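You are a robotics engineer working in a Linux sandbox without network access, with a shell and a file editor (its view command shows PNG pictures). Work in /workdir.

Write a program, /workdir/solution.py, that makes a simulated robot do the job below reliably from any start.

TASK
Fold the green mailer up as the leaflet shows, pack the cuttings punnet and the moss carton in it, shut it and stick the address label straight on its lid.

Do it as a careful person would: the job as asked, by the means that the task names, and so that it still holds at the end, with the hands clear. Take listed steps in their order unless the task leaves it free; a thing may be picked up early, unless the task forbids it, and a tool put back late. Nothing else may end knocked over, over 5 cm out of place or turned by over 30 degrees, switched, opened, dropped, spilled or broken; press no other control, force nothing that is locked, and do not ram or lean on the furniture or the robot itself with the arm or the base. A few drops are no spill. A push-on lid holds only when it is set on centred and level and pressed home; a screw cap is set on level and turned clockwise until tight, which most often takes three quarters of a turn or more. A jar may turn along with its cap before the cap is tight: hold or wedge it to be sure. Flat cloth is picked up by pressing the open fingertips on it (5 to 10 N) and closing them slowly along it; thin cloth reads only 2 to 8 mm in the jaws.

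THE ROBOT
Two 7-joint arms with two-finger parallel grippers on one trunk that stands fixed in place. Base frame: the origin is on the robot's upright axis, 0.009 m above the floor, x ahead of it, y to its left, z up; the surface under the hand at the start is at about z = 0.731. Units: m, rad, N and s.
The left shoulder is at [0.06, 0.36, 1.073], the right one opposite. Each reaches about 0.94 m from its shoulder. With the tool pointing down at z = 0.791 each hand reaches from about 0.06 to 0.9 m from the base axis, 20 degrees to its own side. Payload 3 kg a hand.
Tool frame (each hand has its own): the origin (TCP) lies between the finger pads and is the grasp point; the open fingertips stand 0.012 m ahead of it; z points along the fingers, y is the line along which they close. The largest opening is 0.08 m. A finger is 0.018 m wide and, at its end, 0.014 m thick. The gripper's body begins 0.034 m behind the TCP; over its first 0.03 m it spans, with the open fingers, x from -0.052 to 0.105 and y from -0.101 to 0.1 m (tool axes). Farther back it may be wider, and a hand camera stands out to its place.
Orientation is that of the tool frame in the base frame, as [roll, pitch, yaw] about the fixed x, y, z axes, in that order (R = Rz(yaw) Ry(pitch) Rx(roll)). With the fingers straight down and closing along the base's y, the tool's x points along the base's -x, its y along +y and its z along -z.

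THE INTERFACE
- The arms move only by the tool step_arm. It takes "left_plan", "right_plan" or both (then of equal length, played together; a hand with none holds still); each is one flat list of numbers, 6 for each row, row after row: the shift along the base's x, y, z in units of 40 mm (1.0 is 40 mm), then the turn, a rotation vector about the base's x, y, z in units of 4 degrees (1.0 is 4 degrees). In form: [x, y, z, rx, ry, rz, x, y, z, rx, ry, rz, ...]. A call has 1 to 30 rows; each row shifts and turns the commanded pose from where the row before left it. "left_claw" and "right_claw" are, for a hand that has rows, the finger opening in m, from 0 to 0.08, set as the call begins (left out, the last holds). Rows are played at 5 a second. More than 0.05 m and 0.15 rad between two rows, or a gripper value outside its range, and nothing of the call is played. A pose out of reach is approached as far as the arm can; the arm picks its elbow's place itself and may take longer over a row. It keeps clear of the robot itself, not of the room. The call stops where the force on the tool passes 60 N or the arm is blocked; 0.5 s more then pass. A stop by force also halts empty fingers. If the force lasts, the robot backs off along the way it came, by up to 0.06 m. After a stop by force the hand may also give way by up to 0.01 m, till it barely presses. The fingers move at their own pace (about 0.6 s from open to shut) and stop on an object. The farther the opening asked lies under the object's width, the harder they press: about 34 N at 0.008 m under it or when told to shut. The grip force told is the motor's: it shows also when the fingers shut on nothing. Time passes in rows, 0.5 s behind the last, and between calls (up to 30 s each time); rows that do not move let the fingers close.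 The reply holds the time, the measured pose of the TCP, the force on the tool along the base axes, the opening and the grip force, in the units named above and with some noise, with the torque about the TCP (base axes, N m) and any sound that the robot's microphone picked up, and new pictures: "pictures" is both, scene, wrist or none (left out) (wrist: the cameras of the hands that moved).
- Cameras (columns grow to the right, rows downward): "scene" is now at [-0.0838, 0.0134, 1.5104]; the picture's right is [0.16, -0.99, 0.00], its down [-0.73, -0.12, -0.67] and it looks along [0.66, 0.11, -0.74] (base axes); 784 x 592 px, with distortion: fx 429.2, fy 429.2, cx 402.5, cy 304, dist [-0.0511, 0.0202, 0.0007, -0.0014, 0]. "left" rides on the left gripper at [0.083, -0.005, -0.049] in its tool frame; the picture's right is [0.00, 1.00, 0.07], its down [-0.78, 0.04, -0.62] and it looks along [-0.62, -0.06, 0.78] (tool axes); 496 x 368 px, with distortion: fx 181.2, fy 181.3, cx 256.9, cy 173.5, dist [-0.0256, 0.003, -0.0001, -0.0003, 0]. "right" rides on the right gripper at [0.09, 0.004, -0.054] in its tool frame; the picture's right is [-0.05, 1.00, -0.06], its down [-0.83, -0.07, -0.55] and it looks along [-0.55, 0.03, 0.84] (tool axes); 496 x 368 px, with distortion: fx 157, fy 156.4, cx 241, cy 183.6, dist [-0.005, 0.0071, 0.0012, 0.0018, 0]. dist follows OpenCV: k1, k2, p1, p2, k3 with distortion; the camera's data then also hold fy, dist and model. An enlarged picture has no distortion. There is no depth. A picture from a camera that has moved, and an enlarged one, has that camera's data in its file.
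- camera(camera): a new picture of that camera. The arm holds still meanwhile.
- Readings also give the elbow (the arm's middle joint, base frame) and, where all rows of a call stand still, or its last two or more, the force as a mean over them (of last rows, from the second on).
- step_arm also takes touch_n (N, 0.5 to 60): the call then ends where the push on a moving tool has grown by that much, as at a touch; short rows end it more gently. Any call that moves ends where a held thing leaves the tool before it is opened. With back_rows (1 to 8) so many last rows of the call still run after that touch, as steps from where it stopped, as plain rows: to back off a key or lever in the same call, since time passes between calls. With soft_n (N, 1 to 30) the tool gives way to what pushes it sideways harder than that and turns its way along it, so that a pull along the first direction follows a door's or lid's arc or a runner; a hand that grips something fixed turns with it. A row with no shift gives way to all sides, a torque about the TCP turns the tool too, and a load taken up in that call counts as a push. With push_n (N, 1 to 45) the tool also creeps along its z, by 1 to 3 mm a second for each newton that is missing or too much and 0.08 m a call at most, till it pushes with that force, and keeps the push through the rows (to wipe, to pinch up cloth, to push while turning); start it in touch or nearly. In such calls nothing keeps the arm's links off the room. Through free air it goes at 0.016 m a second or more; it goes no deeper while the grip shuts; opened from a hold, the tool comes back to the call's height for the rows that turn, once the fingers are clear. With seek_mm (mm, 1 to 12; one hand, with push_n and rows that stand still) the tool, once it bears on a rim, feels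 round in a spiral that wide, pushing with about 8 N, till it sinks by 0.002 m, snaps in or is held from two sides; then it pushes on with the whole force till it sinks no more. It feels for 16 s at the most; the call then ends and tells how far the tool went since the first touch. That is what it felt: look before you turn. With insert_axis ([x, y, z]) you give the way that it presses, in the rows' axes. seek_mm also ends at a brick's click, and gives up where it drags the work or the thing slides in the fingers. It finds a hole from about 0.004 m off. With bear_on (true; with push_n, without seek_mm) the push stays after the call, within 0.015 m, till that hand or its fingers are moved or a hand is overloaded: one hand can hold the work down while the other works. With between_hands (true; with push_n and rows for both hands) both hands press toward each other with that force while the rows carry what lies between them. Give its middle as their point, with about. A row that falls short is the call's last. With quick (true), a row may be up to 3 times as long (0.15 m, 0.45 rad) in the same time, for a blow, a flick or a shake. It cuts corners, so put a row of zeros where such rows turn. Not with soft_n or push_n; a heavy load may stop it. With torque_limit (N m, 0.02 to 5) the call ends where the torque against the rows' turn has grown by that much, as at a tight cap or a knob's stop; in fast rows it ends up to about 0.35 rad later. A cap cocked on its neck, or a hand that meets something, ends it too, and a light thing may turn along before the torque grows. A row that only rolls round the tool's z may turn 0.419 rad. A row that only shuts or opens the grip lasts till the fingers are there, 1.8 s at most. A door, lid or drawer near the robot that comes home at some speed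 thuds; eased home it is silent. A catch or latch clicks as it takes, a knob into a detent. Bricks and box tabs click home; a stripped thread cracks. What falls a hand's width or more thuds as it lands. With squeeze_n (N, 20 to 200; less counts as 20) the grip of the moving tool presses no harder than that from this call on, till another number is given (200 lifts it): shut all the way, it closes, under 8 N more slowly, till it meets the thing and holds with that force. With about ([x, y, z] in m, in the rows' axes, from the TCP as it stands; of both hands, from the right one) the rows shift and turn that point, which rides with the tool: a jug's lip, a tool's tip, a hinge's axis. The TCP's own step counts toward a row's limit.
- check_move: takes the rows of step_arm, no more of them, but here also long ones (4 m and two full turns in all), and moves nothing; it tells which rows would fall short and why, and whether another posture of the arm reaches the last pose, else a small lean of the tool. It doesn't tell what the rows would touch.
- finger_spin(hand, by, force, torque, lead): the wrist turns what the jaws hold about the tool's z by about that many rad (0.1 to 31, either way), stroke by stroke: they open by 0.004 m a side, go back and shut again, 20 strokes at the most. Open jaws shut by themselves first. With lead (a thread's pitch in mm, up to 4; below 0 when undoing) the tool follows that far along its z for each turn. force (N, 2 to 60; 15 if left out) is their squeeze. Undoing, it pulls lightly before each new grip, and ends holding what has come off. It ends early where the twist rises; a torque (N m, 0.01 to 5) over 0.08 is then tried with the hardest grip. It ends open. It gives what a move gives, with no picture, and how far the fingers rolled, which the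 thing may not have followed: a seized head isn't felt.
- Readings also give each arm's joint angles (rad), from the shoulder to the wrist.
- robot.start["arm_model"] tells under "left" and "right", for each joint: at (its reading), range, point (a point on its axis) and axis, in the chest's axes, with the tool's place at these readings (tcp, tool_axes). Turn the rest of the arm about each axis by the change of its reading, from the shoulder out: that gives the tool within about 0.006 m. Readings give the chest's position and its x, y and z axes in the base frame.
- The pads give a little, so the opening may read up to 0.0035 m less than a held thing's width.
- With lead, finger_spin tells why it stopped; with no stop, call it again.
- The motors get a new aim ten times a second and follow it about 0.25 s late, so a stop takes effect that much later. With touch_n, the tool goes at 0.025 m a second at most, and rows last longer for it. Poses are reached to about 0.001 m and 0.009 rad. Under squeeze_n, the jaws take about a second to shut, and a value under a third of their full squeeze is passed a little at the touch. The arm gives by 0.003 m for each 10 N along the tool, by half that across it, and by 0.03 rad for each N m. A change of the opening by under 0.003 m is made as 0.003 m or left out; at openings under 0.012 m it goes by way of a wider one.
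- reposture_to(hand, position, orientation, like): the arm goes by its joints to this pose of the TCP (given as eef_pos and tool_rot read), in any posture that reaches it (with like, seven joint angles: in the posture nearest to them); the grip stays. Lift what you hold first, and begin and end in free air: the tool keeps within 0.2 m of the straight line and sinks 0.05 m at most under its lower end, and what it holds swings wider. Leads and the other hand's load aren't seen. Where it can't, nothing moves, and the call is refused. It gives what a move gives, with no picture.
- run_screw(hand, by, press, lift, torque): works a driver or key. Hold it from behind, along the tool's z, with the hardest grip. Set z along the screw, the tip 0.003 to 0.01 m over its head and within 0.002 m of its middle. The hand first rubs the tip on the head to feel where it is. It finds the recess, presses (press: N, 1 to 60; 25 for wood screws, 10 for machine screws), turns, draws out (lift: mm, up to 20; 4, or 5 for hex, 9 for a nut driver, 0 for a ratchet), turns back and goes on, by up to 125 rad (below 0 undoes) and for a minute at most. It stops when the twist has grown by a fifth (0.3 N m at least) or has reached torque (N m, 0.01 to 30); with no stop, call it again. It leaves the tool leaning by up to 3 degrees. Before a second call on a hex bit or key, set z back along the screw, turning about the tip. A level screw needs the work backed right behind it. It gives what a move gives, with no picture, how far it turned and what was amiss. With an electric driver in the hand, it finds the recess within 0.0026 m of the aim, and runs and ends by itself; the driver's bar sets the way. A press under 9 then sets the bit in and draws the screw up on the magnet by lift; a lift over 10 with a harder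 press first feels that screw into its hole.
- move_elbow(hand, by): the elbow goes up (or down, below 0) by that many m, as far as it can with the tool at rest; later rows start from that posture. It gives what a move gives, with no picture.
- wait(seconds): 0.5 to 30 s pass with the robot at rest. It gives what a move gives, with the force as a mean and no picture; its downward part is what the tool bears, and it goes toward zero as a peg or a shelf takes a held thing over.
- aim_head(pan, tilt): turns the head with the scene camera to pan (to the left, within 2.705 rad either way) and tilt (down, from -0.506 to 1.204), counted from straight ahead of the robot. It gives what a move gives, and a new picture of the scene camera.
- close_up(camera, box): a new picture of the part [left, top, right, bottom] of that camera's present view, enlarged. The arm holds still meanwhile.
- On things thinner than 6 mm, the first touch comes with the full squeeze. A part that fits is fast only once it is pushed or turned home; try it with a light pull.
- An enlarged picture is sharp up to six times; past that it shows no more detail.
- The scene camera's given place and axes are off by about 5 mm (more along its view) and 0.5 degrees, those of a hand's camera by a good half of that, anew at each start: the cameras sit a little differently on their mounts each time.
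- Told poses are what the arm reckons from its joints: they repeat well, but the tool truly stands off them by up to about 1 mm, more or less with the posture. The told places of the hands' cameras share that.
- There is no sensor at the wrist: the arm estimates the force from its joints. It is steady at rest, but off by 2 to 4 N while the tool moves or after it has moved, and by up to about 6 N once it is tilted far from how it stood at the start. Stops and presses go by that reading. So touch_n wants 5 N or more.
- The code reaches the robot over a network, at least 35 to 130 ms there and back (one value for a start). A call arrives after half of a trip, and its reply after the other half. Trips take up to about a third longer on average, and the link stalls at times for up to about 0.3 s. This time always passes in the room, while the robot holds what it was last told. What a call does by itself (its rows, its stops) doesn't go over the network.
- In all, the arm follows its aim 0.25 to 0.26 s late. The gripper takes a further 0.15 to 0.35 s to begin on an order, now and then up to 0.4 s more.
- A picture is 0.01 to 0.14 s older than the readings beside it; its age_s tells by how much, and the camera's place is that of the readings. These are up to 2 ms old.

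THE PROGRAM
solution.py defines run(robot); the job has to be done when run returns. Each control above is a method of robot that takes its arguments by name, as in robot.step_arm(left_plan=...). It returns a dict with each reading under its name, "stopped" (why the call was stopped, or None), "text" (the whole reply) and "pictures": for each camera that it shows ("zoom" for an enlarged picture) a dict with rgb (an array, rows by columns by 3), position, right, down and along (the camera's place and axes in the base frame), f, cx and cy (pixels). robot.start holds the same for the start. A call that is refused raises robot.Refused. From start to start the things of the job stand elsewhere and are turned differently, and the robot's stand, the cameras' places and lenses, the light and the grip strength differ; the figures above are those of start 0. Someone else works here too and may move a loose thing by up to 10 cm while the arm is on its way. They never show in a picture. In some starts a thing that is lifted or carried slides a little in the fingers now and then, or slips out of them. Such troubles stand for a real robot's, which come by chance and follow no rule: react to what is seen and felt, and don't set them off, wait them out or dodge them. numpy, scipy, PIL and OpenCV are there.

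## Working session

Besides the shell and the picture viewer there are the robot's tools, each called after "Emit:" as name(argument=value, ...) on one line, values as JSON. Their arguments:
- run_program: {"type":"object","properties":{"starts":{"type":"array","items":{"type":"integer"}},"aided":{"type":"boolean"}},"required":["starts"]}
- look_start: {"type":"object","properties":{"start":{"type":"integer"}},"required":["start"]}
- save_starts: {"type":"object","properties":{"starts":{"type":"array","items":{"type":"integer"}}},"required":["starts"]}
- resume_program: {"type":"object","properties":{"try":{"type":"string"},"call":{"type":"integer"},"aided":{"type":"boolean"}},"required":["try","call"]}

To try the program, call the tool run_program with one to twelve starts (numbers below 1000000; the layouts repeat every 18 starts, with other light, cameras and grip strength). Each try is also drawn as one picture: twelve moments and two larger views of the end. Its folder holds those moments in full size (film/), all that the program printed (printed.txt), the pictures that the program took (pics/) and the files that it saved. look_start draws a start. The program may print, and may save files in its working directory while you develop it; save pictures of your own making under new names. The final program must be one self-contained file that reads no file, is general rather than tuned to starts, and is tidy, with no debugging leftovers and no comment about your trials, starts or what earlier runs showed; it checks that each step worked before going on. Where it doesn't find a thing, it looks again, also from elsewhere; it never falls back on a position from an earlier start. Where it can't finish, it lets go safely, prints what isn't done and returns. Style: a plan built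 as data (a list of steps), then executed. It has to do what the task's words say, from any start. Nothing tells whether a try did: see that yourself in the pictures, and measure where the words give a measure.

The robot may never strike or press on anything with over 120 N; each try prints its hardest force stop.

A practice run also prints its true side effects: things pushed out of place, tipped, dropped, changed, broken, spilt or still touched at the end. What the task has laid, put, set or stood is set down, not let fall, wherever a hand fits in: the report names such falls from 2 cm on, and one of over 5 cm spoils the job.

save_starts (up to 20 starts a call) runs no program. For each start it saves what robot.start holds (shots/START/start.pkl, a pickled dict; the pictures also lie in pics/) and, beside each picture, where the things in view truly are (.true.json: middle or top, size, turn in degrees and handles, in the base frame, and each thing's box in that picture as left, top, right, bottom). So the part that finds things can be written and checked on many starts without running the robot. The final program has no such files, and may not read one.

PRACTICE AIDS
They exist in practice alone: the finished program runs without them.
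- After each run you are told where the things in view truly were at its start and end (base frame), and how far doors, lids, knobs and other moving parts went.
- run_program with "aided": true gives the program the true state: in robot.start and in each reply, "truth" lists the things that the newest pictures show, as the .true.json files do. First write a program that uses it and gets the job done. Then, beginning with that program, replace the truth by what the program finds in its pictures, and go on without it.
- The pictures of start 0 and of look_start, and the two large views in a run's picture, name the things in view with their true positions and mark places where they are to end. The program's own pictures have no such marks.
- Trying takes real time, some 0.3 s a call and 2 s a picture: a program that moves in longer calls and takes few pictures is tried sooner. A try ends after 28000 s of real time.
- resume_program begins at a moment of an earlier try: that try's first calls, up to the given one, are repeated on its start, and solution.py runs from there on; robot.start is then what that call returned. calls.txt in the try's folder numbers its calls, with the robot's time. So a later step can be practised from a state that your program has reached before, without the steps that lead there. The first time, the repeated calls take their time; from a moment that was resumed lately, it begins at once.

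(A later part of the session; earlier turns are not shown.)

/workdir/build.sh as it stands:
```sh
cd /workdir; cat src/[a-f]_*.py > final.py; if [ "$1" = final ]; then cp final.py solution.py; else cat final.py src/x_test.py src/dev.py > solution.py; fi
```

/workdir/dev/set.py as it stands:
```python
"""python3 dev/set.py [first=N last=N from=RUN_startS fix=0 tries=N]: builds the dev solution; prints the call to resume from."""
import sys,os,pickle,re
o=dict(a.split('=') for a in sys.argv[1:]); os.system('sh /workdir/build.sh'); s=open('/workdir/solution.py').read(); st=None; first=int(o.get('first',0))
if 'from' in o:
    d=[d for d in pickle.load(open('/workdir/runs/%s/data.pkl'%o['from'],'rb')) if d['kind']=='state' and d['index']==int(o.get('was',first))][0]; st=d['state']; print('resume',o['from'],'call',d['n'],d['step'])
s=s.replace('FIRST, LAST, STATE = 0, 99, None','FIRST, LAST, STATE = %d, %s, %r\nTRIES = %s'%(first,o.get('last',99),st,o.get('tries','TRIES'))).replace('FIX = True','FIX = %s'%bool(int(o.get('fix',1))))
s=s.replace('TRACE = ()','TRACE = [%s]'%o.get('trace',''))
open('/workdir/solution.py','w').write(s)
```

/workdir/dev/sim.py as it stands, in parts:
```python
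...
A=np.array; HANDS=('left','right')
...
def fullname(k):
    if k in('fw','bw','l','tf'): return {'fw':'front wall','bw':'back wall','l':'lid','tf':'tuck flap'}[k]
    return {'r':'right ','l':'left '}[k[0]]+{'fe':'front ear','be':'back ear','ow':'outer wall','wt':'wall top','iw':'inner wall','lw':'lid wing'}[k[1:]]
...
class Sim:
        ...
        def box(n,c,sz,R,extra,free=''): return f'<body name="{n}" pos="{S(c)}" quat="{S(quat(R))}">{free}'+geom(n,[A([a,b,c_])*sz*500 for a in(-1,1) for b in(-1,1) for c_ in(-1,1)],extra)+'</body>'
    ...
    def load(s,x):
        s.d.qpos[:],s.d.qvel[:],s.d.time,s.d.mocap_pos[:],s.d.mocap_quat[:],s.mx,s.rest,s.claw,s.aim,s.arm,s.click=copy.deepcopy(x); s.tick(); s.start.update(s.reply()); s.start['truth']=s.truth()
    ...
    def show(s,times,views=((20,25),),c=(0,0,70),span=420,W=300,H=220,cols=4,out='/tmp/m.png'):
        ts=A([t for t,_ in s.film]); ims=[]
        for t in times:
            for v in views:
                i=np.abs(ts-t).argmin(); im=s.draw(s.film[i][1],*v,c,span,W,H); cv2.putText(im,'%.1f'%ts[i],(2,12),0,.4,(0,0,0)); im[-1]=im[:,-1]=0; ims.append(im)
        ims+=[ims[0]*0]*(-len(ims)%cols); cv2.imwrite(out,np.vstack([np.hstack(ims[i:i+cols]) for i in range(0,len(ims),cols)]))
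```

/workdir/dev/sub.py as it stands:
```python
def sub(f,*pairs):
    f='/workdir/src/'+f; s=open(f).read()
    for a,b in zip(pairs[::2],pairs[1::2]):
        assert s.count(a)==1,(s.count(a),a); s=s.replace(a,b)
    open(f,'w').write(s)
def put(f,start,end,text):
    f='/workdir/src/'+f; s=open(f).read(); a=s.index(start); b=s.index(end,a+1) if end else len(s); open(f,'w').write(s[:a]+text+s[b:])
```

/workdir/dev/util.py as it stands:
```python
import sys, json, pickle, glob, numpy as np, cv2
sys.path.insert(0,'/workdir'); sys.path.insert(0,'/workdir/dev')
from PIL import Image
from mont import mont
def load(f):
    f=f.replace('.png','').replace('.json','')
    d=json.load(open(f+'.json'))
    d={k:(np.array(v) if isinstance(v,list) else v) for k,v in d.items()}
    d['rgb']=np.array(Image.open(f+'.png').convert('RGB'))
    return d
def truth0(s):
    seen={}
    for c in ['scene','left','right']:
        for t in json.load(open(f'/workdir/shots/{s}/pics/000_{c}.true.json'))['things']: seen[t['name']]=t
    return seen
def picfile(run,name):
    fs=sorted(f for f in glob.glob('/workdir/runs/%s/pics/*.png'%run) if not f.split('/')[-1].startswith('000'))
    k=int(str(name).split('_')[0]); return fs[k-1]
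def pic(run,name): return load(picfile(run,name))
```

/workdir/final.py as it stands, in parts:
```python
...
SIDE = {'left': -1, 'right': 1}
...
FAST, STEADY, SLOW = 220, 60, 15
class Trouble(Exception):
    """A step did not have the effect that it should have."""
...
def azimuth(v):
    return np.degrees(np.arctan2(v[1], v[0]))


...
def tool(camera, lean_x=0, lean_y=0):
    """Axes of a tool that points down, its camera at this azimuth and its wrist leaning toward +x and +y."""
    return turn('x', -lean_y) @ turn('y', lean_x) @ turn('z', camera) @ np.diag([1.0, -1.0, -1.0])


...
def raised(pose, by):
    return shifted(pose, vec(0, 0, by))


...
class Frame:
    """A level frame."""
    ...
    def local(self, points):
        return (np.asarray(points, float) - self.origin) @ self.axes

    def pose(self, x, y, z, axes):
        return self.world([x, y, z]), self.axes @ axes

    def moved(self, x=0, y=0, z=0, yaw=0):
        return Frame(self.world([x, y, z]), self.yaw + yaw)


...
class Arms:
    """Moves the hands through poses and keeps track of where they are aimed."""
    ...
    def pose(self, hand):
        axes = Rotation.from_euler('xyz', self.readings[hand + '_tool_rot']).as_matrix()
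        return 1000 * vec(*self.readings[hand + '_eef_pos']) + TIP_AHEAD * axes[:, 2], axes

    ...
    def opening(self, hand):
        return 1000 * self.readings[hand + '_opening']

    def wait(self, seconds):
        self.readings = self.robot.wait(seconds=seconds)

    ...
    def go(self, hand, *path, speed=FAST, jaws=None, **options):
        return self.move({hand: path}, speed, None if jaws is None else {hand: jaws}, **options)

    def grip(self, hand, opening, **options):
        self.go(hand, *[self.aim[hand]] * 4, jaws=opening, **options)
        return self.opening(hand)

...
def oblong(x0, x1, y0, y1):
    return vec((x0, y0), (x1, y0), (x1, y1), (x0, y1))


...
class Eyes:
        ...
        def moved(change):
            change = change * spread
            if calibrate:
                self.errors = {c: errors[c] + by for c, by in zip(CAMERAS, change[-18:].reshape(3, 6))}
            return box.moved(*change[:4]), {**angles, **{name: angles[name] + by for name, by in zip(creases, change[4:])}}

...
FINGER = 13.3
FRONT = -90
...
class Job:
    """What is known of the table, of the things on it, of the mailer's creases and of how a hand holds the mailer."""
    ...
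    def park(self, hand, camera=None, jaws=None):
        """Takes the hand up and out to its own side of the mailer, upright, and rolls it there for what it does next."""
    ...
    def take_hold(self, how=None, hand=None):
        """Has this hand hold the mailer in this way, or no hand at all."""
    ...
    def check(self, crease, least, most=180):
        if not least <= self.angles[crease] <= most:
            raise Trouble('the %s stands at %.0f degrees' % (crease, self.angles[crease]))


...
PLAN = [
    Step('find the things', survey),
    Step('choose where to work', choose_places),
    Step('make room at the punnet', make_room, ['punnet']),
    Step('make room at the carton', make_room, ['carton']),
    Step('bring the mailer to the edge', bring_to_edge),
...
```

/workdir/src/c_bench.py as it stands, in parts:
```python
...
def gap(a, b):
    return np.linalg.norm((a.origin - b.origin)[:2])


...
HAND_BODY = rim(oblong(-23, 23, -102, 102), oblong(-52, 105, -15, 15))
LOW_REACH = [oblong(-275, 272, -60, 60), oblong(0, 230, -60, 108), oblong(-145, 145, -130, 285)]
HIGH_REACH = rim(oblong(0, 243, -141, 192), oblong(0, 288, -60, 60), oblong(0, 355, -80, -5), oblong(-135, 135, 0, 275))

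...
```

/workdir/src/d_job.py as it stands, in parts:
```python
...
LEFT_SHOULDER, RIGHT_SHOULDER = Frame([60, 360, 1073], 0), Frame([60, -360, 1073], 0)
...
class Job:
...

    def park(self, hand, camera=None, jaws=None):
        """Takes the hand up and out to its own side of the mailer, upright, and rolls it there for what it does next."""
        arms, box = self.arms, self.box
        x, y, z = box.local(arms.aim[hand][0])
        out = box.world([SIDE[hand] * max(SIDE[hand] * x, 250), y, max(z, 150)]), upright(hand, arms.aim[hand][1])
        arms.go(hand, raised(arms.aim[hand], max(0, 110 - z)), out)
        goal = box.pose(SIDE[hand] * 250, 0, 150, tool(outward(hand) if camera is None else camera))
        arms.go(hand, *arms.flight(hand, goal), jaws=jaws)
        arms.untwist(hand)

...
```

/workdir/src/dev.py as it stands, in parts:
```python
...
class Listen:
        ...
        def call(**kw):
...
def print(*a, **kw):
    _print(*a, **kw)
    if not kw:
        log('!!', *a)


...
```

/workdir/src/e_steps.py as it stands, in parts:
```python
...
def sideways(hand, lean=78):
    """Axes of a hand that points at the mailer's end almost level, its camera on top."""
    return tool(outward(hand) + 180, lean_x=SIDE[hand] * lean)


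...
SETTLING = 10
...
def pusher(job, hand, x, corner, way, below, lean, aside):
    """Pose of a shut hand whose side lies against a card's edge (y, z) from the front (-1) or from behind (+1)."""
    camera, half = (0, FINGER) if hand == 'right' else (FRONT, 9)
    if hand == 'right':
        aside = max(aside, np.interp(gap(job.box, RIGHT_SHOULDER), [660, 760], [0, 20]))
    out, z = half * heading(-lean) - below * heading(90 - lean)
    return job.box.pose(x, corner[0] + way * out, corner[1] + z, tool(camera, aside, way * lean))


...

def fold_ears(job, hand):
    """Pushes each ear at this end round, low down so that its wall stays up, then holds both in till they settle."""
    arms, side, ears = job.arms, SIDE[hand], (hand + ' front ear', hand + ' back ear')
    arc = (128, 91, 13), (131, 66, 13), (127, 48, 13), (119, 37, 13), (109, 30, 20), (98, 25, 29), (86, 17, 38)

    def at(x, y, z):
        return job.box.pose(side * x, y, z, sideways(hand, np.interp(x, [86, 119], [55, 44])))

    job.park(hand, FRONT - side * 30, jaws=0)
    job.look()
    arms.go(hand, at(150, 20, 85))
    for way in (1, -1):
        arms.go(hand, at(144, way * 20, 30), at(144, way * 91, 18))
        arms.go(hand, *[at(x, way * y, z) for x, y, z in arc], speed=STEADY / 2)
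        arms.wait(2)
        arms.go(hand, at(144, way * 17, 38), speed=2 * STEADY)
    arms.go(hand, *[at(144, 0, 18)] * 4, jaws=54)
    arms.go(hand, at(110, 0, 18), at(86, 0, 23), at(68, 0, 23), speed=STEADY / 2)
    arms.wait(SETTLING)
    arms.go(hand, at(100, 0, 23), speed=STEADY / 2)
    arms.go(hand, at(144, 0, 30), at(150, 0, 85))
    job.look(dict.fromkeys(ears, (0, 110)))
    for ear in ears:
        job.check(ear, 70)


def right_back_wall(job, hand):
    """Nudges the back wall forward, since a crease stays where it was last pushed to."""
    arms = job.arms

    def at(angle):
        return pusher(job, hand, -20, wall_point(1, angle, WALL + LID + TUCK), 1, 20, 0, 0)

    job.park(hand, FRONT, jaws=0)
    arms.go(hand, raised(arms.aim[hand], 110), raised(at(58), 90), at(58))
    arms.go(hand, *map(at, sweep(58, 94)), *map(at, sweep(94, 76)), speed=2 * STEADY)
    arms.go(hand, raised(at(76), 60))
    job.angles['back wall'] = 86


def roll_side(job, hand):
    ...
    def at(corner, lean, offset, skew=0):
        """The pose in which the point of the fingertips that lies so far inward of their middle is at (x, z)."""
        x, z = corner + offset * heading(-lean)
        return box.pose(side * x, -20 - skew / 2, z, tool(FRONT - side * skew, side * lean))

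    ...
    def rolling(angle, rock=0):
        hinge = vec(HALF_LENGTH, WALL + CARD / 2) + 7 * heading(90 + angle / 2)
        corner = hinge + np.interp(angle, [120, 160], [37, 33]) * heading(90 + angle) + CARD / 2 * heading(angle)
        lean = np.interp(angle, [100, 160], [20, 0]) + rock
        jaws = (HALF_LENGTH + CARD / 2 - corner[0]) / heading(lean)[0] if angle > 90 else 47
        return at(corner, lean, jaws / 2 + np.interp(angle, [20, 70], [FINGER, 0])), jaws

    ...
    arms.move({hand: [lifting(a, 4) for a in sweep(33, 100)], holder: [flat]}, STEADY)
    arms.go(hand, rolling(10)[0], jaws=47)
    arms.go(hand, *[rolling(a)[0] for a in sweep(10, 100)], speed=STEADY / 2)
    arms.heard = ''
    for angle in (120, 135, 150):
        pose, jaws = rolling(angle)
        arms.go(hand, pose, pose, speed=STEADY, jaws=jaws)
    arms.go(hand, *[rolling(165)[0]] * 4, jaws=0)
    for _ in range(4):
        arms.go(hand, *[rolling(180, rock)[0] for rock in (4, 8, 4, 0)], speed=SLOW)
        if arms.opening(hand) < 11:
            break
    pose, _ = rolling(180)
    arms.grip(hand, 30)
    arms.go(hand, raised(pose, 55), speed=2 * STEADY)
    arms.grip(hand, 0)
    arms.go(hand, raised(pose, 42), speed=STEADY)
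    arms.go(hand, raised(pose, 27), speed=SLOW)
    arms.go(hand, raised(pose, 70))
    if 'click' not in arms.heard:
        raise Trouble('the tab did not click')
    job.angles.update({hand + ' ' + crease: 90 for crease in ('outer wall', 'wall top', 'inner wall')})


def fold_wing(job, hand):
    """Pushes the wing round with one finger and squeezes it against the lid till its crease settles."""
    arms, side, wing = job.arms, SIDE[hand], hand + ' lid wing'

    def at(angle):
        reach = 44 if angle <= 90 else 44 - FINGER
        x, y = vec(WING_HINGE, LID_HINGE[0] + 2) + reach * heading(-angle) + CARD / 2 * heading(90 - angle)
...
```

```bash
cd /workdir/dev && python3 - <<'E'
from sub import *
put('e_steps.py','def fold_ears','def right_back_wall','''def fold_ears(job, hand):
    """Takes each ear at this end round, low down so that its wall stays up, then holds both in till they settle."""
    arms, side, ears = job.arms, SIDE[hand], (hand + ' front ear', hand + ' back ear')

    def at(x, y, z):
        return job.box.pose(side * x, y, z, sideways(hand, np.interp(x, [86, 119], [55, 44])))

    def take_round(way, offset):
        """The finger's side that pushes the ear lies so far inward of the fingertips' middle."""
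        arc = (128, 38, 13), (119, 25, 13), (109, 19, 20), (98, 16, 29), (85, 15, 38)
        arms.go(hand, *[at(x, way * (y + offset), z) for x, y, z in arc], speed=STEADY / 2)
        arms.wait(3)
        arms.go(hand, at(146, way * 20, 30), speed=2 * STEADY)

    job.park(hand, FRONT - side * 30, jaws=80)
    job.look()
    arms.go(hand, at(150, 30, 85), at(146, 40, 18))
    arms.go(hand, at(128, 40, 13), speed=STEADY)
    arms.grip(hand, 20)
    take_round(1, -10)
    arms.go(hand, *[at(146, -82, 18)] * 3, jaws=0)
    arms.go(hand, at(130, -82, 13), speed=STEADY)
    take_round(-1, FINGER)
    arms.go(hand, *[at(146, 0, 18)] * 4, jaws=54)
    arms.go(hand, at(110, 0, 18), at(86, 0, 23), at(68, 0, 23), speed=STEADY / 2)
    arms.wait(SETTLING)
    arms.go(hand, at(100, 0, 23), speed=STEADY / 2)
    arms.go(hand, at(146, 0, 30), at(150, 0, 85))
    job.look(dict.fromkeys(ears, (0, 110)))
    for ear in ears:
        job.check(ear, 70)


''')
sub('c_bench.py',"oblong(-275, 272, -60, 60), oblong(0, 230, -60, 108),","oblong(-275, 272, -100, 60),","oblong(0, 243, -141, 192)","oblong(0, 245, -141, 141)","oblong(0, 288, -60, 60)","oblong(0, 286, -60, 60)")
E
cat > phys.py <<'E'
"""python3 dev/phys.py RUN_startS first last [show=t,t views=..] : replica physics from a real run's state, truth-based look, prints contacts per call."""
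import sys,os; sys.path[:0]=['/workdir','/workdir/dev']
os.system('cd /workdir; cat src/[a-f]_*.py > final.py')
from sim import *
import sim, final as F
from final import Frame, vec
o=dict(a.split('=',1) for a in sys.argv[4:]); E=lambda k,d:eval(o[k]) if k in o else d
first,last=int(sys.argv[2]),int(sys.argv[3]); n=int(sys.argv[1].split('start')[1])%18
st=[d for d in pickle.load(open('/workdir/runs/%s/data.pkl'%sys.argv[1],'rb')) if d['kind']=='state' and d['index']==E('was',first)][0]['state']
s=Sim(n,pose=(*A(st['box'][0][:2])/1000,st['box'][1]),edge=76,mu=E('mu',.85),muc=E('muc',.35))
for i,k in enumerate(s.hn):
    q=E('fold',{}).get(k,st['angles'][fullname(k)]); q=q if abs(q)>5 else 0; s.d.qpos[s.qa[i]]=np.radians(q); s.mx[i]=max(13,abs(q)/.59); s.rest[i]=q-.055*s.mx[i]*(q>80)
    if k[1:]=='iw' and q>85: s.click.add(k[0])
s.wait(.3); job=F.Job(s); job.box=Frame([*st['box'][0][:2],s.z*1000],st['box'][1]); job.places={k:Frame(*v) for k,v in st['places'].items()}; job.packing=Frame(*st['packing']); was={}
def look(worked=None,**k):
    p,R=s.pose('base'); job.box=Frame([*p[:2]*1000,s.z*1000],F.azimuth(R[:,0])).moved(*E('err',(0,))); job.angles.update({fullname(k):q for k,q in zip(s.hn,np.degrees(s.d.qpos[s.qa]))})
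job.look=look; step=s.step_arm
def logged(**kw):
    r=step(**kw); h='right' if 'right_plan' in kw else 'left'; out=''
    for k,q in zip(s.hn,np.degrees(s.d.qpos[s.qa])):
        if abs(q-was.get(k,0))>3: was[k]=q; out+=' %s=%.0f'%(k,q)
    b=job.box.local(s.pose('base')[0]*1000)[:2].round()
    if s.verbose: print('%.0f'%s.d.time,h[0],','.join('%.0f'%x for x in job.box.local(F.Arms(None,r).pose(h)[0])),out,b if np.abs(b).max()>1 else '','|',*['%s:%.0f'%kv for kv in s.con.items() if kv[1]>.3 and (kv[0][0]==h[0].upper() or kv[0][:2] not in('Lf','Rf'))],r['stopped'] or '')
    s.con={}; return r
s.step_arm=logged; s.verbose=0; job.park('left'); job.park('right'); look()
try:
    for i in range(first,last+1):
        p=F.PLAN[i]; s.verbose=E('hv',0); job.take_hold(*p.hold); s.verbose=1; print(p.name); p.action(job,*p.arguments)
except F.Trouble as e: print('TROUBLE',e)
if 'show' in o: s.show(E('show',0),E('views',((20,25),)),c=E('c',(0,0,70)),span=E('span',420))
E
cd ..; time python3 dev/phys.py 038_start2 9 9 "fold={'rbe':-16}"
```

```text
fold the right ears in
16 r 250,-0,150   | 
20 r 250,0,150   | 
23 r 146,40,18   | 
24 r 128,40,13   | 
25 r 128,41,13  bw=86 rbe=2  | Rf/rbe:2 
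28 r 89,5,39  bw=79 rbe=88 row=-6 [-2. -4.] | Rf/rbe:3 Rblock/riw:1 lfe/low:2 Rbody/rfe:7 Rblock/rwt:1 
32 r 146,20,30  bw=76 rbe=47 row=0 [-2. -4.] | Rbody/rfe:4 lfe/low:2 Rf/rbe:2 Rblock/rwt:0 
34 r 146,-82,18  [-2. -4.] | 
35 r 130,-82,13  [-2. -4.] | 
39 r 86,-29,38  fw=80 rfe=90 row=-5 [-2. -1.] | Rf/rfe:2 Rblock/riw:1 Rblock/rwt:1 
43 r 146,-20,30  rfe=48 row=-0 [-2. -1.] | Rf/rfe:2 Rblock/rwt:0 
44 r 146,-0,18  [-2. -1.] | 
47 r 71,-0,23  rfe=131 rbe=132 row=-4 [-5. -1.] | Rf/rfe:4 Rf/rbe:4 Rblock/riw:0 Rblock/rwt:0 Rblock/row:1 
59 r 100,0,23  fw=70 bw=66 rfe=74 rbe=75 row=-0 [-6. -1.] | Rf/rfe:2 Rf/rbe:2 
60 r 150,0,85  [-5. -1.] | 
real	0m15.370s
user	0m15.151s
sys	0m0.143s
```

```bash
cd /workdir/dev && python3 - <<'E'
from sub import *
put('e_steps.py','def fold_ears','def right_back_wall','''def fold_ears(job, hand):
    """Takes each ear at this end round, low down so that its wall stays up, then holds both in till they settle."""
    arms, side, ears = job.arms, SIDE[hand], (hand + ' front ear', hand + ' back ear')

    def at(x, y):
        lean = np.interp(x, [86, 119], [55, 44])
        return job.box.pose(side * x, y, np.interp(x, [86, 119, 130, 146], [23, 13, 13, 18]), sideways(hand, lean))

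    def take_round(way, offset):
        """The finger's side that pushes the ear lies so far inward of the fingertips' middle."""
        arc = (128, 38), (119, 25), (110, 17), (102, 14)
        arms.go(hand, *[at(x, way * (y + offset)) for x, y in arc], speed=STEADY / 2)
        arms.wait(5)
        arms.go(hand, at(146, way * 20), speed=2 * STEADY)

    job.park(hand, FRONT - side * 30, jaws=80)
    job.look()
    arms.go(hand, raised(at(150, 30), 70), at(146, 40))
    arms.go(hand, at(128, 40), speed=STEADY)
    arms.grip(hand, 26)
    take_round(1, -13)
    arms.go(hand, *[at(146, -82)] * 3, jaws=0)
    arms.go(hand, at(130, -82), speed=STEADY)
    take_round(-1, FINGER)
    arms.go(hand, *[at(146, 0)] * 4, jaws=80)
    arms.go(hand, at(116, 0), speed=STEADY)
    arms.grip(hand, 52)
    arms.go(hand, at(86, 0), at(61, 0), speed=STEADY / 2)
    arms.wait(SETTLING)
    arms.go(hand, at(86, 0), at(100, 0), speed=STEADY / 2)
    arms.go(hand, at(146, 0), raised(at(150, 0), 70))
    job.look(dict.fromkeys(ears, (0, 110)))
    for ear in ears:
        job.check(ear, 70)


''')
E
cd ..; python3 dev/phys.py 038_start2 9 9 "fold={'rbe':-16}"; python3 dev/dry.py 2,4,6,10,12,15 | grep -E "station|feeder|r\(|l\(|near|TROU"; python3 dev/set.py tries=1 trace=9
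```

```text
fold the right ears in
16 r 250,-0,150   | 
20 r 250,0,150   | 
23 r 146,40,18   | 
24 r 128,40,13   | 
25 r 128,41,13  bw=84 rbe=1  | Rf/rbe:2 
28 r 103,1,18  bw=87 rbe=71 [-0. -3.] | Rf/rbe:3 
34 r 146,20,18  bw=80 rbe=39 [-0. -3.] | Rf/rbe:2 
35 r 146,-82,18  [-0. -3.] | 
36 r 130,-82,13  [-0. -3.] | 
39 r 103,-28,18  fw=87 rfe=73  | Rf/rfe:2 
45 r 146,-20,18  rfe=40  | Rf/rfe:1 
46 r 146,0,18   | 
47 r 116,0,14   | 
49 r 116,0,14  rfe=48 rbe=50  | Rf/rbe:1 Rf/rfe:1 
51 r 63,0,23  fw=76 bw=73 rfe=145 rbe=144 row=-3 [-2. -0.] | Rf/rfe:5 Rf/rbe:4 Rblock/riw:1 lfe/low:1 Rblock/rwt:1 Rblock/row:1 
64 r 100,-0,19  fw=68 bw=66 rfe=84 rbe=84 row=0 [-2. -0.] | Rf/rfe:2 Rf/rbe:2 Rbody/rlw:1 
65 r 150,0,88  [-2. -0.] | 
2 station 250,72,0 (850) pack +150 (732) 753s 359 calls
4 station 280,64,-2 (867) pack +140 (765) 750s 359 calls
  make room at the carton: feeder(4,block)
  shut the lid: r(-0.003,4)
6 station 240,80,-6 (745) pack +75 (688) 753s 359 calls
  make room at the punnet: feeder(9,block)
  fold the right ears in: feeder(11,wrist)
10 station 255,96,-8 (735) pack +60 (687) 751s 360 calls
  roll the left wall in: near(0.003,side-/side+)
12 station 175,72,0 (723) pack +40 (686) 739s 351 calls
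  bring the mailer to the edge: feeder(6,body)
  pack the punnet: feeder(6,body)
15 station 185,96,-10 (766) pack +85 (688) 737s 349 calls
  fold the right ears in: feeder(9,wrist)
```

```bash
cd /workdir && python3 dev/set.py tries=1 trace=9 && grep -c take_round solution.py
```

```text
3
```

Emit:
run_program(starts=[1,2,3,4], aided=true)

```text
start 1: the program ran to its end; ended at 459 s after 289 calls; force stops 0; side effects: none; picture: runs/042_start1/film.png
truly, at the start (base frame, m): green mailer middle [0.487, 0.145, 0.736], turned -99.0 degrees; cuttings punnet middle [0.497, -0.423, 0.746], turned -39.0 degrees; green mailer inside top [0.491, 0.144, 0.738], turned -99.0 degrees; moss carton middle [0.371, -0.183, 0.743], turned 68.0 degrees; address label middle [0.491, -0.254, 0.81], turned -81.0 degrees; label feeder middle [0.536, -0.247, 0.772], turned -81.0 degrees; mailer leaflet middle [0.689, -0.357, 0.876], turned -103.0 degrees; light switch rocker middle [0.873, 0.11, 1.188], turned to 7.0 degrees (shut -7.0, open 7.0); green mailer right inner wall middle [0.457, -0.042, 0.736], turned to -0.0 degrees (shut 90.0, open 0.0); green mailer back wall middle [0.57, 0.131, 0.736], turned to -0.0 degrees (shut 90.0, open 0.0); green mailer left back ear middle [0.585, 0.238, 0.736], turned to 0.0 degrees (shut 90.0, open 0.0); green mailer lid middle [0.65, 0.118, 0.736], turned to -0.0 degrees (shut 90.0, open 0.0); green mailer left lid wing middle [0.666, 0.217, 0.736], turned to 0.0 degrees (shut 90.0, open 0.0); green mailer right wall top middle [0.463, -0.008, 0.736], turned to -0.0 degrees (shut 90.0, open 0.0); clear pane middle [0.295, -0.527, 0.793], turned -138.0 degrees; green mailer left outer wall middle [0.507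, 0.263, 0.736], turned to -0.0 degrees (shut 90.0, open 0.0)
truly, at the end (base frame, m): green mailer middle [0.478, 0.167, 0.736], turned -100.0 degrees; cuttings punnet middle [0.497, -0.423, 0.746], turned -39.0 degrees; green mailer inside top [0.482, 0.166, 0.738], turned -100.0 degrees; moss carton middle [0.352, -0.176, 0.743], turned 73.0 degrees; address label middle [0.491, -0.254, 0.81], turned -81.0 degrees; green mailer left lid wing middle [0.559, 0.255, 0.848], turned to 0.1 degrees (shut 90.0, open 0.0); corner post middle [0.504, -0.581, 0.804], turned -102.0 degrees; green mailer tuck flap middle [0.551, 0.155, 0.926], turned to 0.8 degrees (shut 90.0, open 0.0); mailer leaflet middle [0.689, -0.357, 0.876], turned -103.0 degrees; corner post middle [0.496, -0.618, 0.804], turned -102.0 degrees; corner post middle [0.488, -0.655, 0.804], turned -102.0 degrees; clear pane middle [0.349, -0.586, 0.793], turned -138.0 degrees; clear pane middle [0.323, -0.558, 0.793], turned -138.0 degrees; clear pane middle [0.374, -0.614, 0.793], turned -138.0 degrees; green mailer left inner wall middle [0.51, 0.353, 0.737], turned to 0.3 degrees (shut 90.0, open 0.0); clear pane middle [0.295, -0.527, 0.793], turned -138.0 degrees
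truly, parts that move: light switch rocker turns from -7 (shut) to 7 (open) degrees: 7 at the start, 7 to 7 on the way, 7 at the end; green mailer right inner wall turns from 90 (shut) to 0 (open) degrees: -0 at the start, -0 to 111.1 on the way, 61.5 at the end; green mailer back wall turns from 90 (shut) to 0 (open) degrees: -0 at the start, -0 to 145.3 on the way, 83 at the end; green mailer left back ear turns from 90 (shut) to 0 (open) degrees: 0 at the start, -19.5 to 149.3 on the way, 88.6 at the end; green mailer lid turns from 90 (shut) to 0 (open) degrees: -0 at the start, -0 to 1.8 on the way, 0.4 at the end; green mailer left lid wing turns from 90 (shut) to 0 (open) degrees: 0 at the start, 0 to 0.1 on the way, 0.1 at the end; green mailer right wall top turns from 90 (shut) to 0 (open) degrees: -0 at the start, -0.4 to 85.3 on the way, 44.5 at the end; green mailer left outer wall turns from 90 (shut) to 0 (open) degrees: -0 at the start, -2 to 4.1 on the way, 0.7 at the end
Could not roll the right wall in: the tab did not click
Not done: roll the right wall in, roll the left wall in, fold the left wing, fold the right wing, draw the box near, fold the tuck flap, pack the punnet, pack the carton, shut the lid, set the box clear, stick the label on, press the label down.

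start 2: the program ran to its end; ended at 556 s after 367 calls; force stops 0; side effects: none; picture: runs/042_start2/film.png
truly, at the start (base frame, m): green mailer middle [0.566, 0.419, 0.751], turned -59.0 degrees; cuttings punnet middle [0.54, -0.066, 0.761], turned 41.0 degrees; green mailer inside top [0.57, 0.421, 0.753], turned -59.0 degrees; moss carton middle [0.483, 0.06, 0.759], turned 93.0 degrees; address label middle [0.593, 0.098, 0.825], turned -69.0 degrees; green mailer front wall middle [0.496, 0.377, 0.751], turned to 0.0 degrees (shut 90.0, open 0.0); green mailer left front ear middle [0.441, 0.469, 0.751], turned to -0.0 degrees (shut 90.0, open 0.0); green mailer left outer wall middle [0.505, 0.522, 0.751], turned to -0.0 degrees (shut 90.0, open 0.0); green mailer back wall middle [0.638, 0.462, 0.751], turned to -0.0 degrees (shut 90.0, open 0.0); green mailer left wall top middle [0.487, 0.552, 0.751], turned to -0.0 degrees (shut 90.0, open 0.0); green mailer left back ear middle [0.581, 0.553, 0.751], turned to 0.0 degrees (shut 90.0, open 0.0); green mailer right front ear middle [0.552, 0.285, 0.751], turned to -0.0 degrees (shut 90.0, open 0.0); green mailer right outer wall middle [0.628, 0.316, 0.751], turned to -0.0 degrees (shut 90.0, open 0.0); green mailer left inner wall middle [0.469, 0.581, 0.751], turned to -0.0 degrees (shut 90.0, open 0.0); label feeder middle [0.635, 0.114, 0.787], turned -69.0 degrees; green mailer right back ear middle [0.692, 0.369, 0.751], turned to 0.0 degrees (shut 90.0, open 0.0)
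truly, at the end (base frame, m): green mailer middle [0.444, 0.412, 0.751], turned -79.0 degrees; cuttings punnet middle [0.54, -0.066, 0.761], turned 41.0 degrees; green mailer inside top [0.448, 0.413, 0.753], turned -79.0 degrees; moss carton middle [0.484, 0.041, 0.759], turned 88.0 degrees; address label middle [0.593, 0.098, 0.825], turned -69.0 degrees; green mailer tuck flap middle [0.497, 0.423, 0.942], turned to 0.8 degrees (shut 90.0, open 0.0); green mailer lid middle [0.496, 0.423, 0.864], turned to 0.6 degrees (shut 90.0, open 0.0); green mailer left lid wing middle [0.476, 0.521, 0.864], turned to 0.1 degrees (shut 90.0, open 0.0); green mailer right lid wing middle [0.516, 0.325, 0.864], turned to 0.0 degrees (shut 90.0, open 0.0); green mailer left wall top middle [0.427, 0.496, 0.816], turned to 69.8 degrees (shut 90.0, open 0.0); green mailer right wall top middle [0.461, 0.329, 0.815], turned to 88.7 degrees (shut 90.0, open 0.0); green mailer back wall middle [0.495, 0.423, 0.783], turned to 88.6 degrees (shut 90.0, open 0.0); green mailer left inner wall middle [0.428, 0.492, 0.786], turned to 108.3 degrees (shut 90.0, open 0.0); green mailer left back ear middle [0.456, 0.502, 0.782], turned to 89.5 degrees (shut 90.0, open 0.0); green mailer left outer wall middle [0.426, 0.499, 0.783], turned to 89.8 degrees (shut 90.0, open 0.0); green mailer right back ear middle [0.49, 0.335, 0.782], turned to 89.4 degrees (shut 90.0, open 0.0)
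truly, parts that move: green mailer front wall turns from 90 (shut) to 0 (open) degrees: 0 at the start, 0 to 141.5 on the way, 89.9 at the end; green mailer left front ear turns from 90 (shut) to 0 (open) degrees: -0 at the start, -10.4 to 155.8 on the way, 89.5 at the end; green mailer left outer wall turns from 90 (shut) to 0 (open) degrees: -0 at the start, -2 to 90.4 on the way, 89.8 at the end; green mailer back wall turns from 90 (shut) to 0 (open) degrees: -0 at the start, -0 to 146.7 on the way, 88.6 at the end; green mailer left wall top turns from 90 (shut) to 0 (open) degrees: -0 at the start, -0.4 to 98.9 on the way, 69.8 at the end; green mailer left back ear turns from 90 (shut) to 0 (open) degrees: 0 at the start, -24.1 to 149.8 on the way, 89.5 at the end; green mailer right front ear turns from 90 (shut) to 0 (open) degrees: -0 at the start, -10.4 to 155.2 on the way, 89.4 at the end; green mailer right outer wall turns from 90 (shut) to 0 (open) degrees: -0 at the start, -2 to 90.5 on the way, 89.6 at the end
Could not roll the left wall in: the tab did not click
Not done: roll the left wall in, fold the left wing, fold the right wing, draw the box near, fold the tuck flap, pack the punnet, pack the carton, shut the lid, set the box clear, stick the label on, press the label down.

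start 3: the program ran to its end; ended at 464 s after 291 calls; force stops 0; side effects: none; picture: runs/042_start3/film.png
truly, at the start (base frame, m): green mailer middle [0.595, 0.172, 0.749], turned -5.0 degrees; cuttings punnet middle [0.42, -0.282, 0.759], turned 1.0 degrees; green mailer inside top [0.595, 0.176, 0.751], turned -5.0 degrees; moss carton middle [0.423, -0.09, 0.756], turned -154.0 degrees; address label middle [0.535, -0.141, 0.823], turned -109.0 degrees; label feeder middle [0.578, -0.155, 0.785], turned -109.0 degrees; mailer leaflet middle [0.722, -0.268, 0.889], turned -100.0 degrees; green mailer left outer wall middle [0.475, 0.183, 0.749], turned to -0.0 degrees (shut 90.0, open 0.0); green mailer left wall top middle [0.441, 0.186, 0.749], turned to -0.0 degrees (shut 90.0, open 0.0); green mailer left back ear middle [0.495, 0.263, 0.749], turned to 0.0 degrees (shut 90.0, open 0.0); green mailer left inner wall middle [0.407, 0.189, 0.749], turned to -0.0 degrees (shut 90.0, open 0.0); green mailer left front ear middle [0.48, 0.1, 0.749], turned to -0.0 degrees (shut 90.0, open 0.0); green mailer back wall middle [0.603, 0.254, 0.749], turned to -0.0 degrees (shut 90.0, open 0.0); green mailer left lid wing middle [0.511, 0.344, 0.749], turned to 0.0 degrees (shut 90.0, open 0.0); green mailer front wall middle [0.587, 0.089, 0.749], turned to 0.0 degrees (shut 90.0, open 0.0); clear pane middle [0.37, -0.425, 0.801], turned -127.0 degrees
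truly, at the end (base frame, m): green mailer middle [0.478, 0.23, 0.749], turned -97.0 degrees; cuttings punnet middle [0.42, -0.282, 0.759], turned 1.0 degrees; green mailer inside top [0.482, 0.23, 0.751], turned -97.0 degrees; moss carton middle [0.423, -0.09, 0.756], turned -154.0 degrees; address label middle [0.535, -0.141, 0.823], turned -109.0 degrees; green mailer tuck flap middle [0.548, 0.222, 0.939], turned to 0.8 degrees (shut 90.0, open 0.0); green mailer left lid wing middle [0.553, 0.322, 0.862], turned to 0.1 degrees (shut 90.0, open 0.0); corner post middle [0.535, -0.501, 0.811], turned -95.0 degrees; clear pane middle [0.455, -0.49, 0.801], turned -127.0 degrees; corner post middle [0.532, -0.536, 0.811], turned -95.0 degrees; clear pane middle [0.428, -0.469, 0.801], turned -127.0 degrees; clear pane middle [0.397, -0.446, 0.801], turned -127.0 degrees; corner post middle [0.529, -0.57, 0.811], turned -95.0 degrees; green mailer lid middle [0.541, 0.223, 0.862], turned to 0.5 degrees (shut 90.0, open 0.0); clear pane middle [0.37, -0.425, 0.801], turned -127.0 degrees; corner post middle [0.525, -0.605, 0.811], turned -95.0 degrees
truly, parts that move: green mailer left outer wall turns from 90 (shut) to 0 (open) degrees: -0 at the start, -2 to 4.4 on the way, 0.7 at the end; green mailer left wall top turns from 90 (shut) to 0 (open) degrees: -0 at the start, -0.5 to 0.2 on the way, -0.3 at the end; green mailer left back ear turns from 90 (shut) to 0 (open) degrees: 0 at the start, -23.1 to 150.1 on the way, 89.1 at the end; green mailer left inner wall turns from 90 (shut) to 0 (open) degrees: -0 at the start, -0 to 0.5 on the way, 0.4 at the end; green mailer left front ear turns from 90 (shut) to 0 (open) degrees: -0 at the start, -10.2 to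 155.8 on the way, 92.1 at the end; green mailer back wall turns from 90 (shut) to 0 (open) degrees: -0 at the start, -0 to 146.3 on the way, 83.9 at the end; green mailer left lid wing turns from 90 (shut) to 0 (open) degrees: 0 at the start, 0 to 0.1 on the way, 0.1 at the end; green mailer front wall turns from 90 (shut) to 0 (open) degrees: 0 at the start, 0 to 141.4 on the way, 84.3 at the end
Could not roll the right wall in: the tab did not click
Not done: roll the right wall in, roll the left wall in, fold the left wing, fold the right wing, draw the box near, fold the tuck flap, pack the punnet, pack the carton, shut the lid, set the box clear, stick the label on, press the label down.

start 4: the program ran to its end; ended at 472 s after 322 calls; force stops 0; side effects: none; picture: runs/042_start4/film.png
truly, at the start (base frame, m): green mailer middle [0.574, 0.393, 0.744], turned -55.0 degrees; cuttings punnet middle [0.711, -0.023, 0.754], turned -146.0 degrees; green mailer inside top [0.578, 0.396, 0.746], turned -55.0 degrees; moss carton middle [0.586, 0.096, 0.751], turned 122.0 degrees; address label middle [0.687, 0.115, 0.818], turned -53.0 degrees; label feeder middle [0.723, 0.142, 0.78], turned -53.0 degrees; green mailer front wall middle [0.507, 0.346, 0.744], turned to 0.0 degrees (shut 90.0, open 0.0); green mailer left front ear middle [0.446, 0.434, 0.744], turned to -0.0 degrees (shut 90.0, open 0.0); mailer leaflet middle [0.924, 0.066, 0.884], turned -76.0 degrees; clear pane middle [0.711, -0.253, 0.795], turned -75.0 degrees; clear pane middle [0.675, -0.263, 0.795], turned -75.0 degrees; clear pane middle [0.741, -0.245, 0.795], turned -75.0 degrees; clear pane middle [0.642, -0.272, 0.795], turned -75.0 degrees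; green mailer left outer wall middle [0.505, 0.492, 0.744], turned to -0.0 degrees (shut 90.0, open 0.0); green mailer left wall top middle [0.485, 0.52, 0.744], turned to -0.0 degrees (shut 90.0, open 0.0); green mailer right front ear middle [0.569, 0.258, 0.744], turned to -0.0 degrees (shut 90.0, open 0.0)
truly, at the end (base frame, m): green mailer middle [0.492, 0.406, 0.744], turned -76.0 degrees; cuttings punnet middle [0.711, -0.023, 0.754], turned -146.0 degrees; green mailer inside top [0.496, 0.407, 0.746], turned -76.0 degrees; moss carton middle [0.556, 0.066, 0.751], turned 132.0 degrees; address label middle [0.687, 0.115, 0.818], turned -53.0 degrees; green mailer tuck flap middle [0.563, 0.424, 0.933], turned to 0.8 degrees (shut 90.0, open 0.0); green mailer lid middle [0.555, 0.422, 0.856], turned to 0.6 degrees (shut 90.0, open 0.0); green mailer left lid wing middle [0.53, 0.519, 0.856], turned to 0.1 degrees (shut 90.0, open 0.0); green mailer right lid wing middle [0.58, 0.325, 0.856], turned to 0.0 degrees (shut 90.0, open 0.0); green mailer right inner wall middle [0.518, 0.305, 0.82], turned to 38.7 degrees (shut 90.0, open 0.0); green mailer left back ear middle [0.503, 0.497, 0.777], turned to 88.8 degrees (shut 90.0, open 0.0); green mailer back wall middle [0.546, 0.42, 0.776], turned to 82.9 degrees (shut 90.0, open 0.0); green mailer left front ear middle [0.44, 0.479, 0.776], turned to 91.6 degrees (shut 90.0, open 0.0); green mailer front wall middle [0.44, 0.392, 0.775], turned to 84.5 degrees (shut 90.0, open 0.0); green mailer right front ear middle [0.483, 0.316, 0.776], turned to 90.3 degrees (shut 90.0, open 0.0); green mailer right outer wall middle [0.519, 0.301, 0.769], turned to 51.2 degrees (shut 90.0, open 0.0)
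truly, parts that move: green mailer front wall turns from 90 (shut) to 0 (open) degrees: 0 at the start, 0 to 141.9 on the way, 84.5 at the end; green mailer left front ear turns from 90 (shut) to 0 (open) degrees: -0 at the start, -11.2 to 153.9 on the way, 91.6 at the end; green mailer left outer wall turns from 90 (shut) to 0 (open) degrees: -0 at the start, -2 to 4.2 on the way, 0.6 at the end; green mailer left wall top turns from 90 (shut) to 0 (open) degrees: -0 at the start, -0.4 to 0.2 on the way, -0.3 at the end; green mailer right front ear turns from 90 (shut) to 0 (open) degrees: -0 at the start, -11.2 to 152.3 on the way, 90.3 at the end; green mailer right inner wall turns from 90 (shut) to 0 (open) degrees: -0 at the start, -0 to 78 on the way, 38.7 at the end; green mailer left inner wall turns from 90 (shut) to 0 (open) degrees: -0 at the start, -0 to 0.5 on the way, 0.3 at the end; green mailer left back ear turns from 90 (shut) to 0 (open) degrees: 0 at the start, -22 to 150.2 on the way, 88.8 at the end
Could not roll the right wall in: a pose is out of reach for the right hand
Not done: roll the right wall in, roll the left wall in, fold the left wing, fold the right wing, draw the box near, fold the tuck flap, pack the punnet, pack the carton, shut the lid, set the box clear, stick the label on, press the label down.
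```

```bash
cd /workdir && R=$(ls runs | tail -1 | cut -c1-3); sed -n '/STEP 9/,/STEP 10/p' runs/${R}_start2/log.txt | cut -c1-130; for s in 1 2 3 4; do echo == $s; sed -n '/STEP 7/,$p' runs/${R}_start$s/log.txt | grep -v ' p[0-9]* [lr] ' | cut -c1-140 | grep -v 'Not done'; done
```

```text
182 276s STEP 9 fold the right ears in | before: 27 13
185 278s p66 r 250,-12,150 g0 F-2,-2,1 o3,-1,25 box=1,-1,2,0,0
188 282s p68 r 249,-1,150 g80 F-1,-1,-1 o3,-1,25
191 282s   look 070 0.76 d=0.4,-0.6,0.4 
194 286s p73 r 145,40,18 g80 F-1,-2,-1 o3,1,24
197 287s p75 r 127,39,13 g80 F1,-2,-1 o3,0,26
200 290s p77 r 127,39,14 g26 F0,-2,-1 o3,0,25 rbe=7
203 293s p79 r 101,0,18 g26 F1,-1,-2 o2,0,25 rbe=79
206 299s p81 r 101,0,18 g26 F1,-1,-2 o2,0,25
209 300s p83 r 145,19,18 g26 F-2,-3,-1 o2,0,24 rbe=45
212 302s p85 r 144,-83,18 g0 F-1,-2,0 o2,0,25
215 303s p87 r 129,-83,13 g0 F0,-2,0 o2,0,25
218 307s p89 r 101,-28,18 g0 F0,-3,-1 o2,0,24 fw=88 rfe=78
221 313s p91 r 101,-29,18 g0 F0,-3,-1 o2,0,24
224 314s p93 r 144,-22,18 g0 F-1,-1,-2 o2,1,24 rfe=44
227 315s p95 r 144,-2,18 g80 F0,-3,-1 o2,0,24
230 317s p97 r 114,-2,13 g80 F0,-2,0 o2,1,25
233 319s p99 r 115,-1,14 g52 F0,-2,0 o2,0,24 rfe=54 rbe=52
236 322s p101 r 60,-2,22 g52 F1,-2,0 o2,1,24 box=0,-2,4,-1,2 fw=77 rfe=155 rbe=154
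239 332s p103 r 60,-2,22 g52 F0,-2,0 o2,0,25
242 335s p105 r 98,-2,19 g52 F-1,-2,0 o2,0,24 box=0,-2,1,-1,0 rfe=92 rbe=92
245 337s p107 r 148,-2,88 g52 F-1,-3,-2 o2,0,25
248 337s   look 109 0.68 d=-2.9,-0.7,-0.4! fw=69? bw=69? rfe=92(70) rbe=92(81) 
248 337s STEP 10 fold the left ears in | before: 26 4
== 1
104 157s STEP 7 raise the back wall | before: 21 29
109 160s   look 036 0.87 d=0.8,-1.3,-0.2 
120 194s   look 039 0.81 d=0.9,-1.3,0.3 bw=85 lbe=-5? rbe=-5 
120 194s STEP 8 raise the front wall | before: 17 28
131 208s   look 042 0.78 d=0.5,-1.2,-0.2 
142 235s   look 045 0.81 d=1.2,-0.4,0.0 fw=83 bw=76 
142 235s STEP 9 fold the right ears in | before: 30 11
151 241s   look 052 0.77 d=0.7,-0.8,0.0 
208 297s   look 091 0.69 d=-1.8,-1.3,0.2 fw=69? bw=67? rfe=88(65) rbe=90(82) 
208 297s STEP 10 fold the left ears in | before: 28 7
219 318s   look 094 0.84 d=1.1,-0.8,0.3 
240 369s   look 097 0.77 d=1.9,-0.3,0.4 lfe=94(79) lbe=89 rfe=88(80) 
240 369s STEP 11 set the back wall upright | before: 4 26
245 382s STEP 12 roll the right wall in | before: 2 24
253 394s   look 100 0.84 d=-0.0,-0.3,0.5 bw=85? 
260 402s   look 103 0.80 d=0.6,-0.1,-0.6 fw=90 lbe=89(101) 
278 437s !! Could not roll the right wall in: the tab did not click
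289 459s END
== 2
144 197s STEP 7 raise the back wall | before: 25 20
149 200s   look 054 0.84 d=0.8,0.8,-0.2 
160 235s   look 057 0.78 d=0.9,0.8,-0.4 bw=87 lbe=-8? rbe=-10(-1) 
160 235s STEP 8 raise the front wall | before: 15 20
171 249s   look 060 0.80 d=0.9,0.6,-0.4 
182 276s   look 063 0.81 d=0.9,-0.6,0.4 fw=84 bw=75 
182 276s STEP 9 fold the right ears in | before: 27 13
191 282s   look 070 0.76 d=0.4,-0.6,0.4 
248 337s   look 109 0.68 d=-2.9,-0.7,-0.4! fw=69? bw=69? rfe=92(70) rbe=92(81) 
248 337s STEP 10 fold the left ears in | before: 26 4
259 357s   look 112 0.78 d=0.5,-0.7,-0.5 
280 408s   look 115 0.75 d=0.4,-0.7,0.0 lfe=93 lbe=89 rfe=92(84) 
280 408s STEP 11 set the back wall upright | before: 3 19
285 420s STEP 12 roll the right wall in | before: 2 17
293 432s   look 118 0.86 d=0.5,-0.2,-0.2 bw=86? 
300 439s   look 121 0.79 d=0.1,0.9,-0.5 fw=90 lbe=89(98) 
310 461s   > stopped in row 2 (right hand): the held thing left the tool; the comma
319 475s   > heard: click
320 476s STEP 13 roll the left wall in | before: 5 14
329 490s   look 124 0.88 d=0.9,-1.3,-0.5 rbe=89(96) row=90 rwt=89 riw=91 
336 497s   look 127 0.84 d=1.0,-1.0,-0.1 
346 518s   > stopped in row 2 (left hand): the held thing left the tool; the comman
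356 532s !! Could not roll the left wall in: the tab did not click
367 556s END
== 3
105 157s STEP 7 raise the back wall | before: 24 23
110 160s   look 040 0.86 d=0.4,-1.0,0.3 
121 194s   look 043 0.81 d=-0.6,-0.5,-0.2 bw=86 lbe=-7? rbe=-8(-1) 
121 194s STEP 8 raise the front wall | before: 18 23
132 208s   look 046 0.75 d=0.0,-1.1,-0.1 
143 235s   look 049 0.76 d=-0.6,-1.3,0.0 fw=84 bw=75 
143 235s STEP 9 fold the right ears in | before: 33 12
152 241s   look 056 0.77 d=-0.7,-1.3,-0.1 
209 298s   look 095 0.71 d=-1.0,-0.3,0.5 fw=70? bw=68? rfe=88(52) rbe=93(75) 
209 298s STEP 10 fold the left ears in | before: 31 5
220 320s   look 098 0.80 d=0.5,-0.5,0.4 
241 371s   look 101 0.67 d=0.9,-0.7,0.4 lfe=92(78) lbe=89 
241 371s STEP 11 set the back wall upright | before: 5 21
246 384s STEP 12 roll the right wall in | before: 2 20
255 400s   look 104 0.83 d=-0.3,-0.6,0.3 bw=85? rbe=92(99) 
262 407s   look 107 0.79 d=-0.4,-1.8,0.3 fw=90 lfe=92(85) lbe=89(96) 
280 441s !! Could not roll the right wall in: the tab did not click
291 464s END
== 4
143 189s STEP 7 raise the back wall | before: 24 21
148 191s   look 054 0.86 d=1.1,-0.5,-0.2 
159 224s   look 057 0.79 d=0.2,-0.7,0.3 bw=86 lbe=-8 rbe=-8(-1) 
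159 224s STEP 8 raise the front wall | before: 17 19
170 238s   look 060 0.77 d=0.7,-0.2,0.2 
181 264s   look 063 0.79 d=0.7,-1.3,-0.3 fw=84 bw=76 
181 264s STEP 9 fold the right ears in | before: 32 12
190 270s   look 070 0.77 d=0.1,-1.7,-0.3 rbe=-13? 
247 321s   look 109 0.70 d=1.0,-1.0,0.2 fw=71? rfe=90(58) rbe=93(77) 
247 321s STEP 10 fold the left ears in | before: 28 4
258 344s   look 112 0.78 d=1.1,-0.4,0.2 
279 394s   look 115 0.73 d=1.5,0.4,0.6 lfe=92(82) lbe=89 
279 394s STEP 11 set the back wall upright | before: 4 19
284 407s STEP 12 roll the right wall in | before: 2 17
292 419s   look 118 0.85 d=0.4,-1.6,0.5 bw=85? 
299 426s   look 121 0.75 d=0.5,-1.8,-0.4 fw=90 lbe=89(105) 
310 448s   > right hand out of reach, approached as far as the arm can: row 1 (row 
310 448s !! Could not roll the right wall in: a pose is out of reach for the right hand
322 472s END
```

```bash
cd /workdir/dev && python3 - <<'E'
from sub import *
put('e_steps.py',"    for _ in range(4):\n        arms.go(hand, *[rolling(180","    job.angles.update({hand + ' ' + crease",'''    pose, _ = rolling(180)
    for _ in range(5):
        # Rocking the grip lifts the tab over the floor; in a light grip the fingers' roots then press it into its slot.
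        arms.go(hand, *[rolling(180, rock)[0] for rock in (0, 0, 4, 8, 4, 0)], jaws=0)
        if arms.opening(hand) < 11:
            arms.grip(hand, 7)
            arms.go(hand, raised(pose, -10), raised(pose, -10), speed=SLOW)
        if 'click' in arms.heard:
            break
    arms.grip(hand, 30)
    arms.go(hand, raised(pose, 55), speed=2 * STEADY)
    arms.grip(hand, 0)
    arms.go(hand, raised(pose, 42), speed=STEADY)
    arms.go(hand, raised(pose, 27), speed=SLOW)
    arms.go(hand, raised(pose, 70))
    if 'click' not in arms.heard:
        raise Trouble('the tab did not click')
''')
sub('e_steps.py',"tool(FRONT - side * skew, side * lean))","tool(FRONT - side * skew, side * lean, -12 * job.stretch(hand)))",
"""    if hand == 'right':
        aside = max(aside, np.interp(gap(job.box, RIGHT_SHOULDER), [660, 760], [0, 20]))
""","""    if hand == 'right':
        aside = max(aside, 20 * job.stretch(hand))
""")
sub('d_job.py',"    def park(self",'''    def stretch(self, hand):
        """How much this hand has to lean toward its shoulder to reach the mailer, from 0 to 1."""
        return np.interp(gap(self.box, RIGHT_SHOULDER), [660, 760], [0, 1]) if hand == 'right' else 0

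    def park(self''')
E
cd ..; python3 dev/set.py first=12 last=23 from=042_start1 tries=1 trace=12
```

```text
resume 042_start1 call 245 roll the right wall in
```

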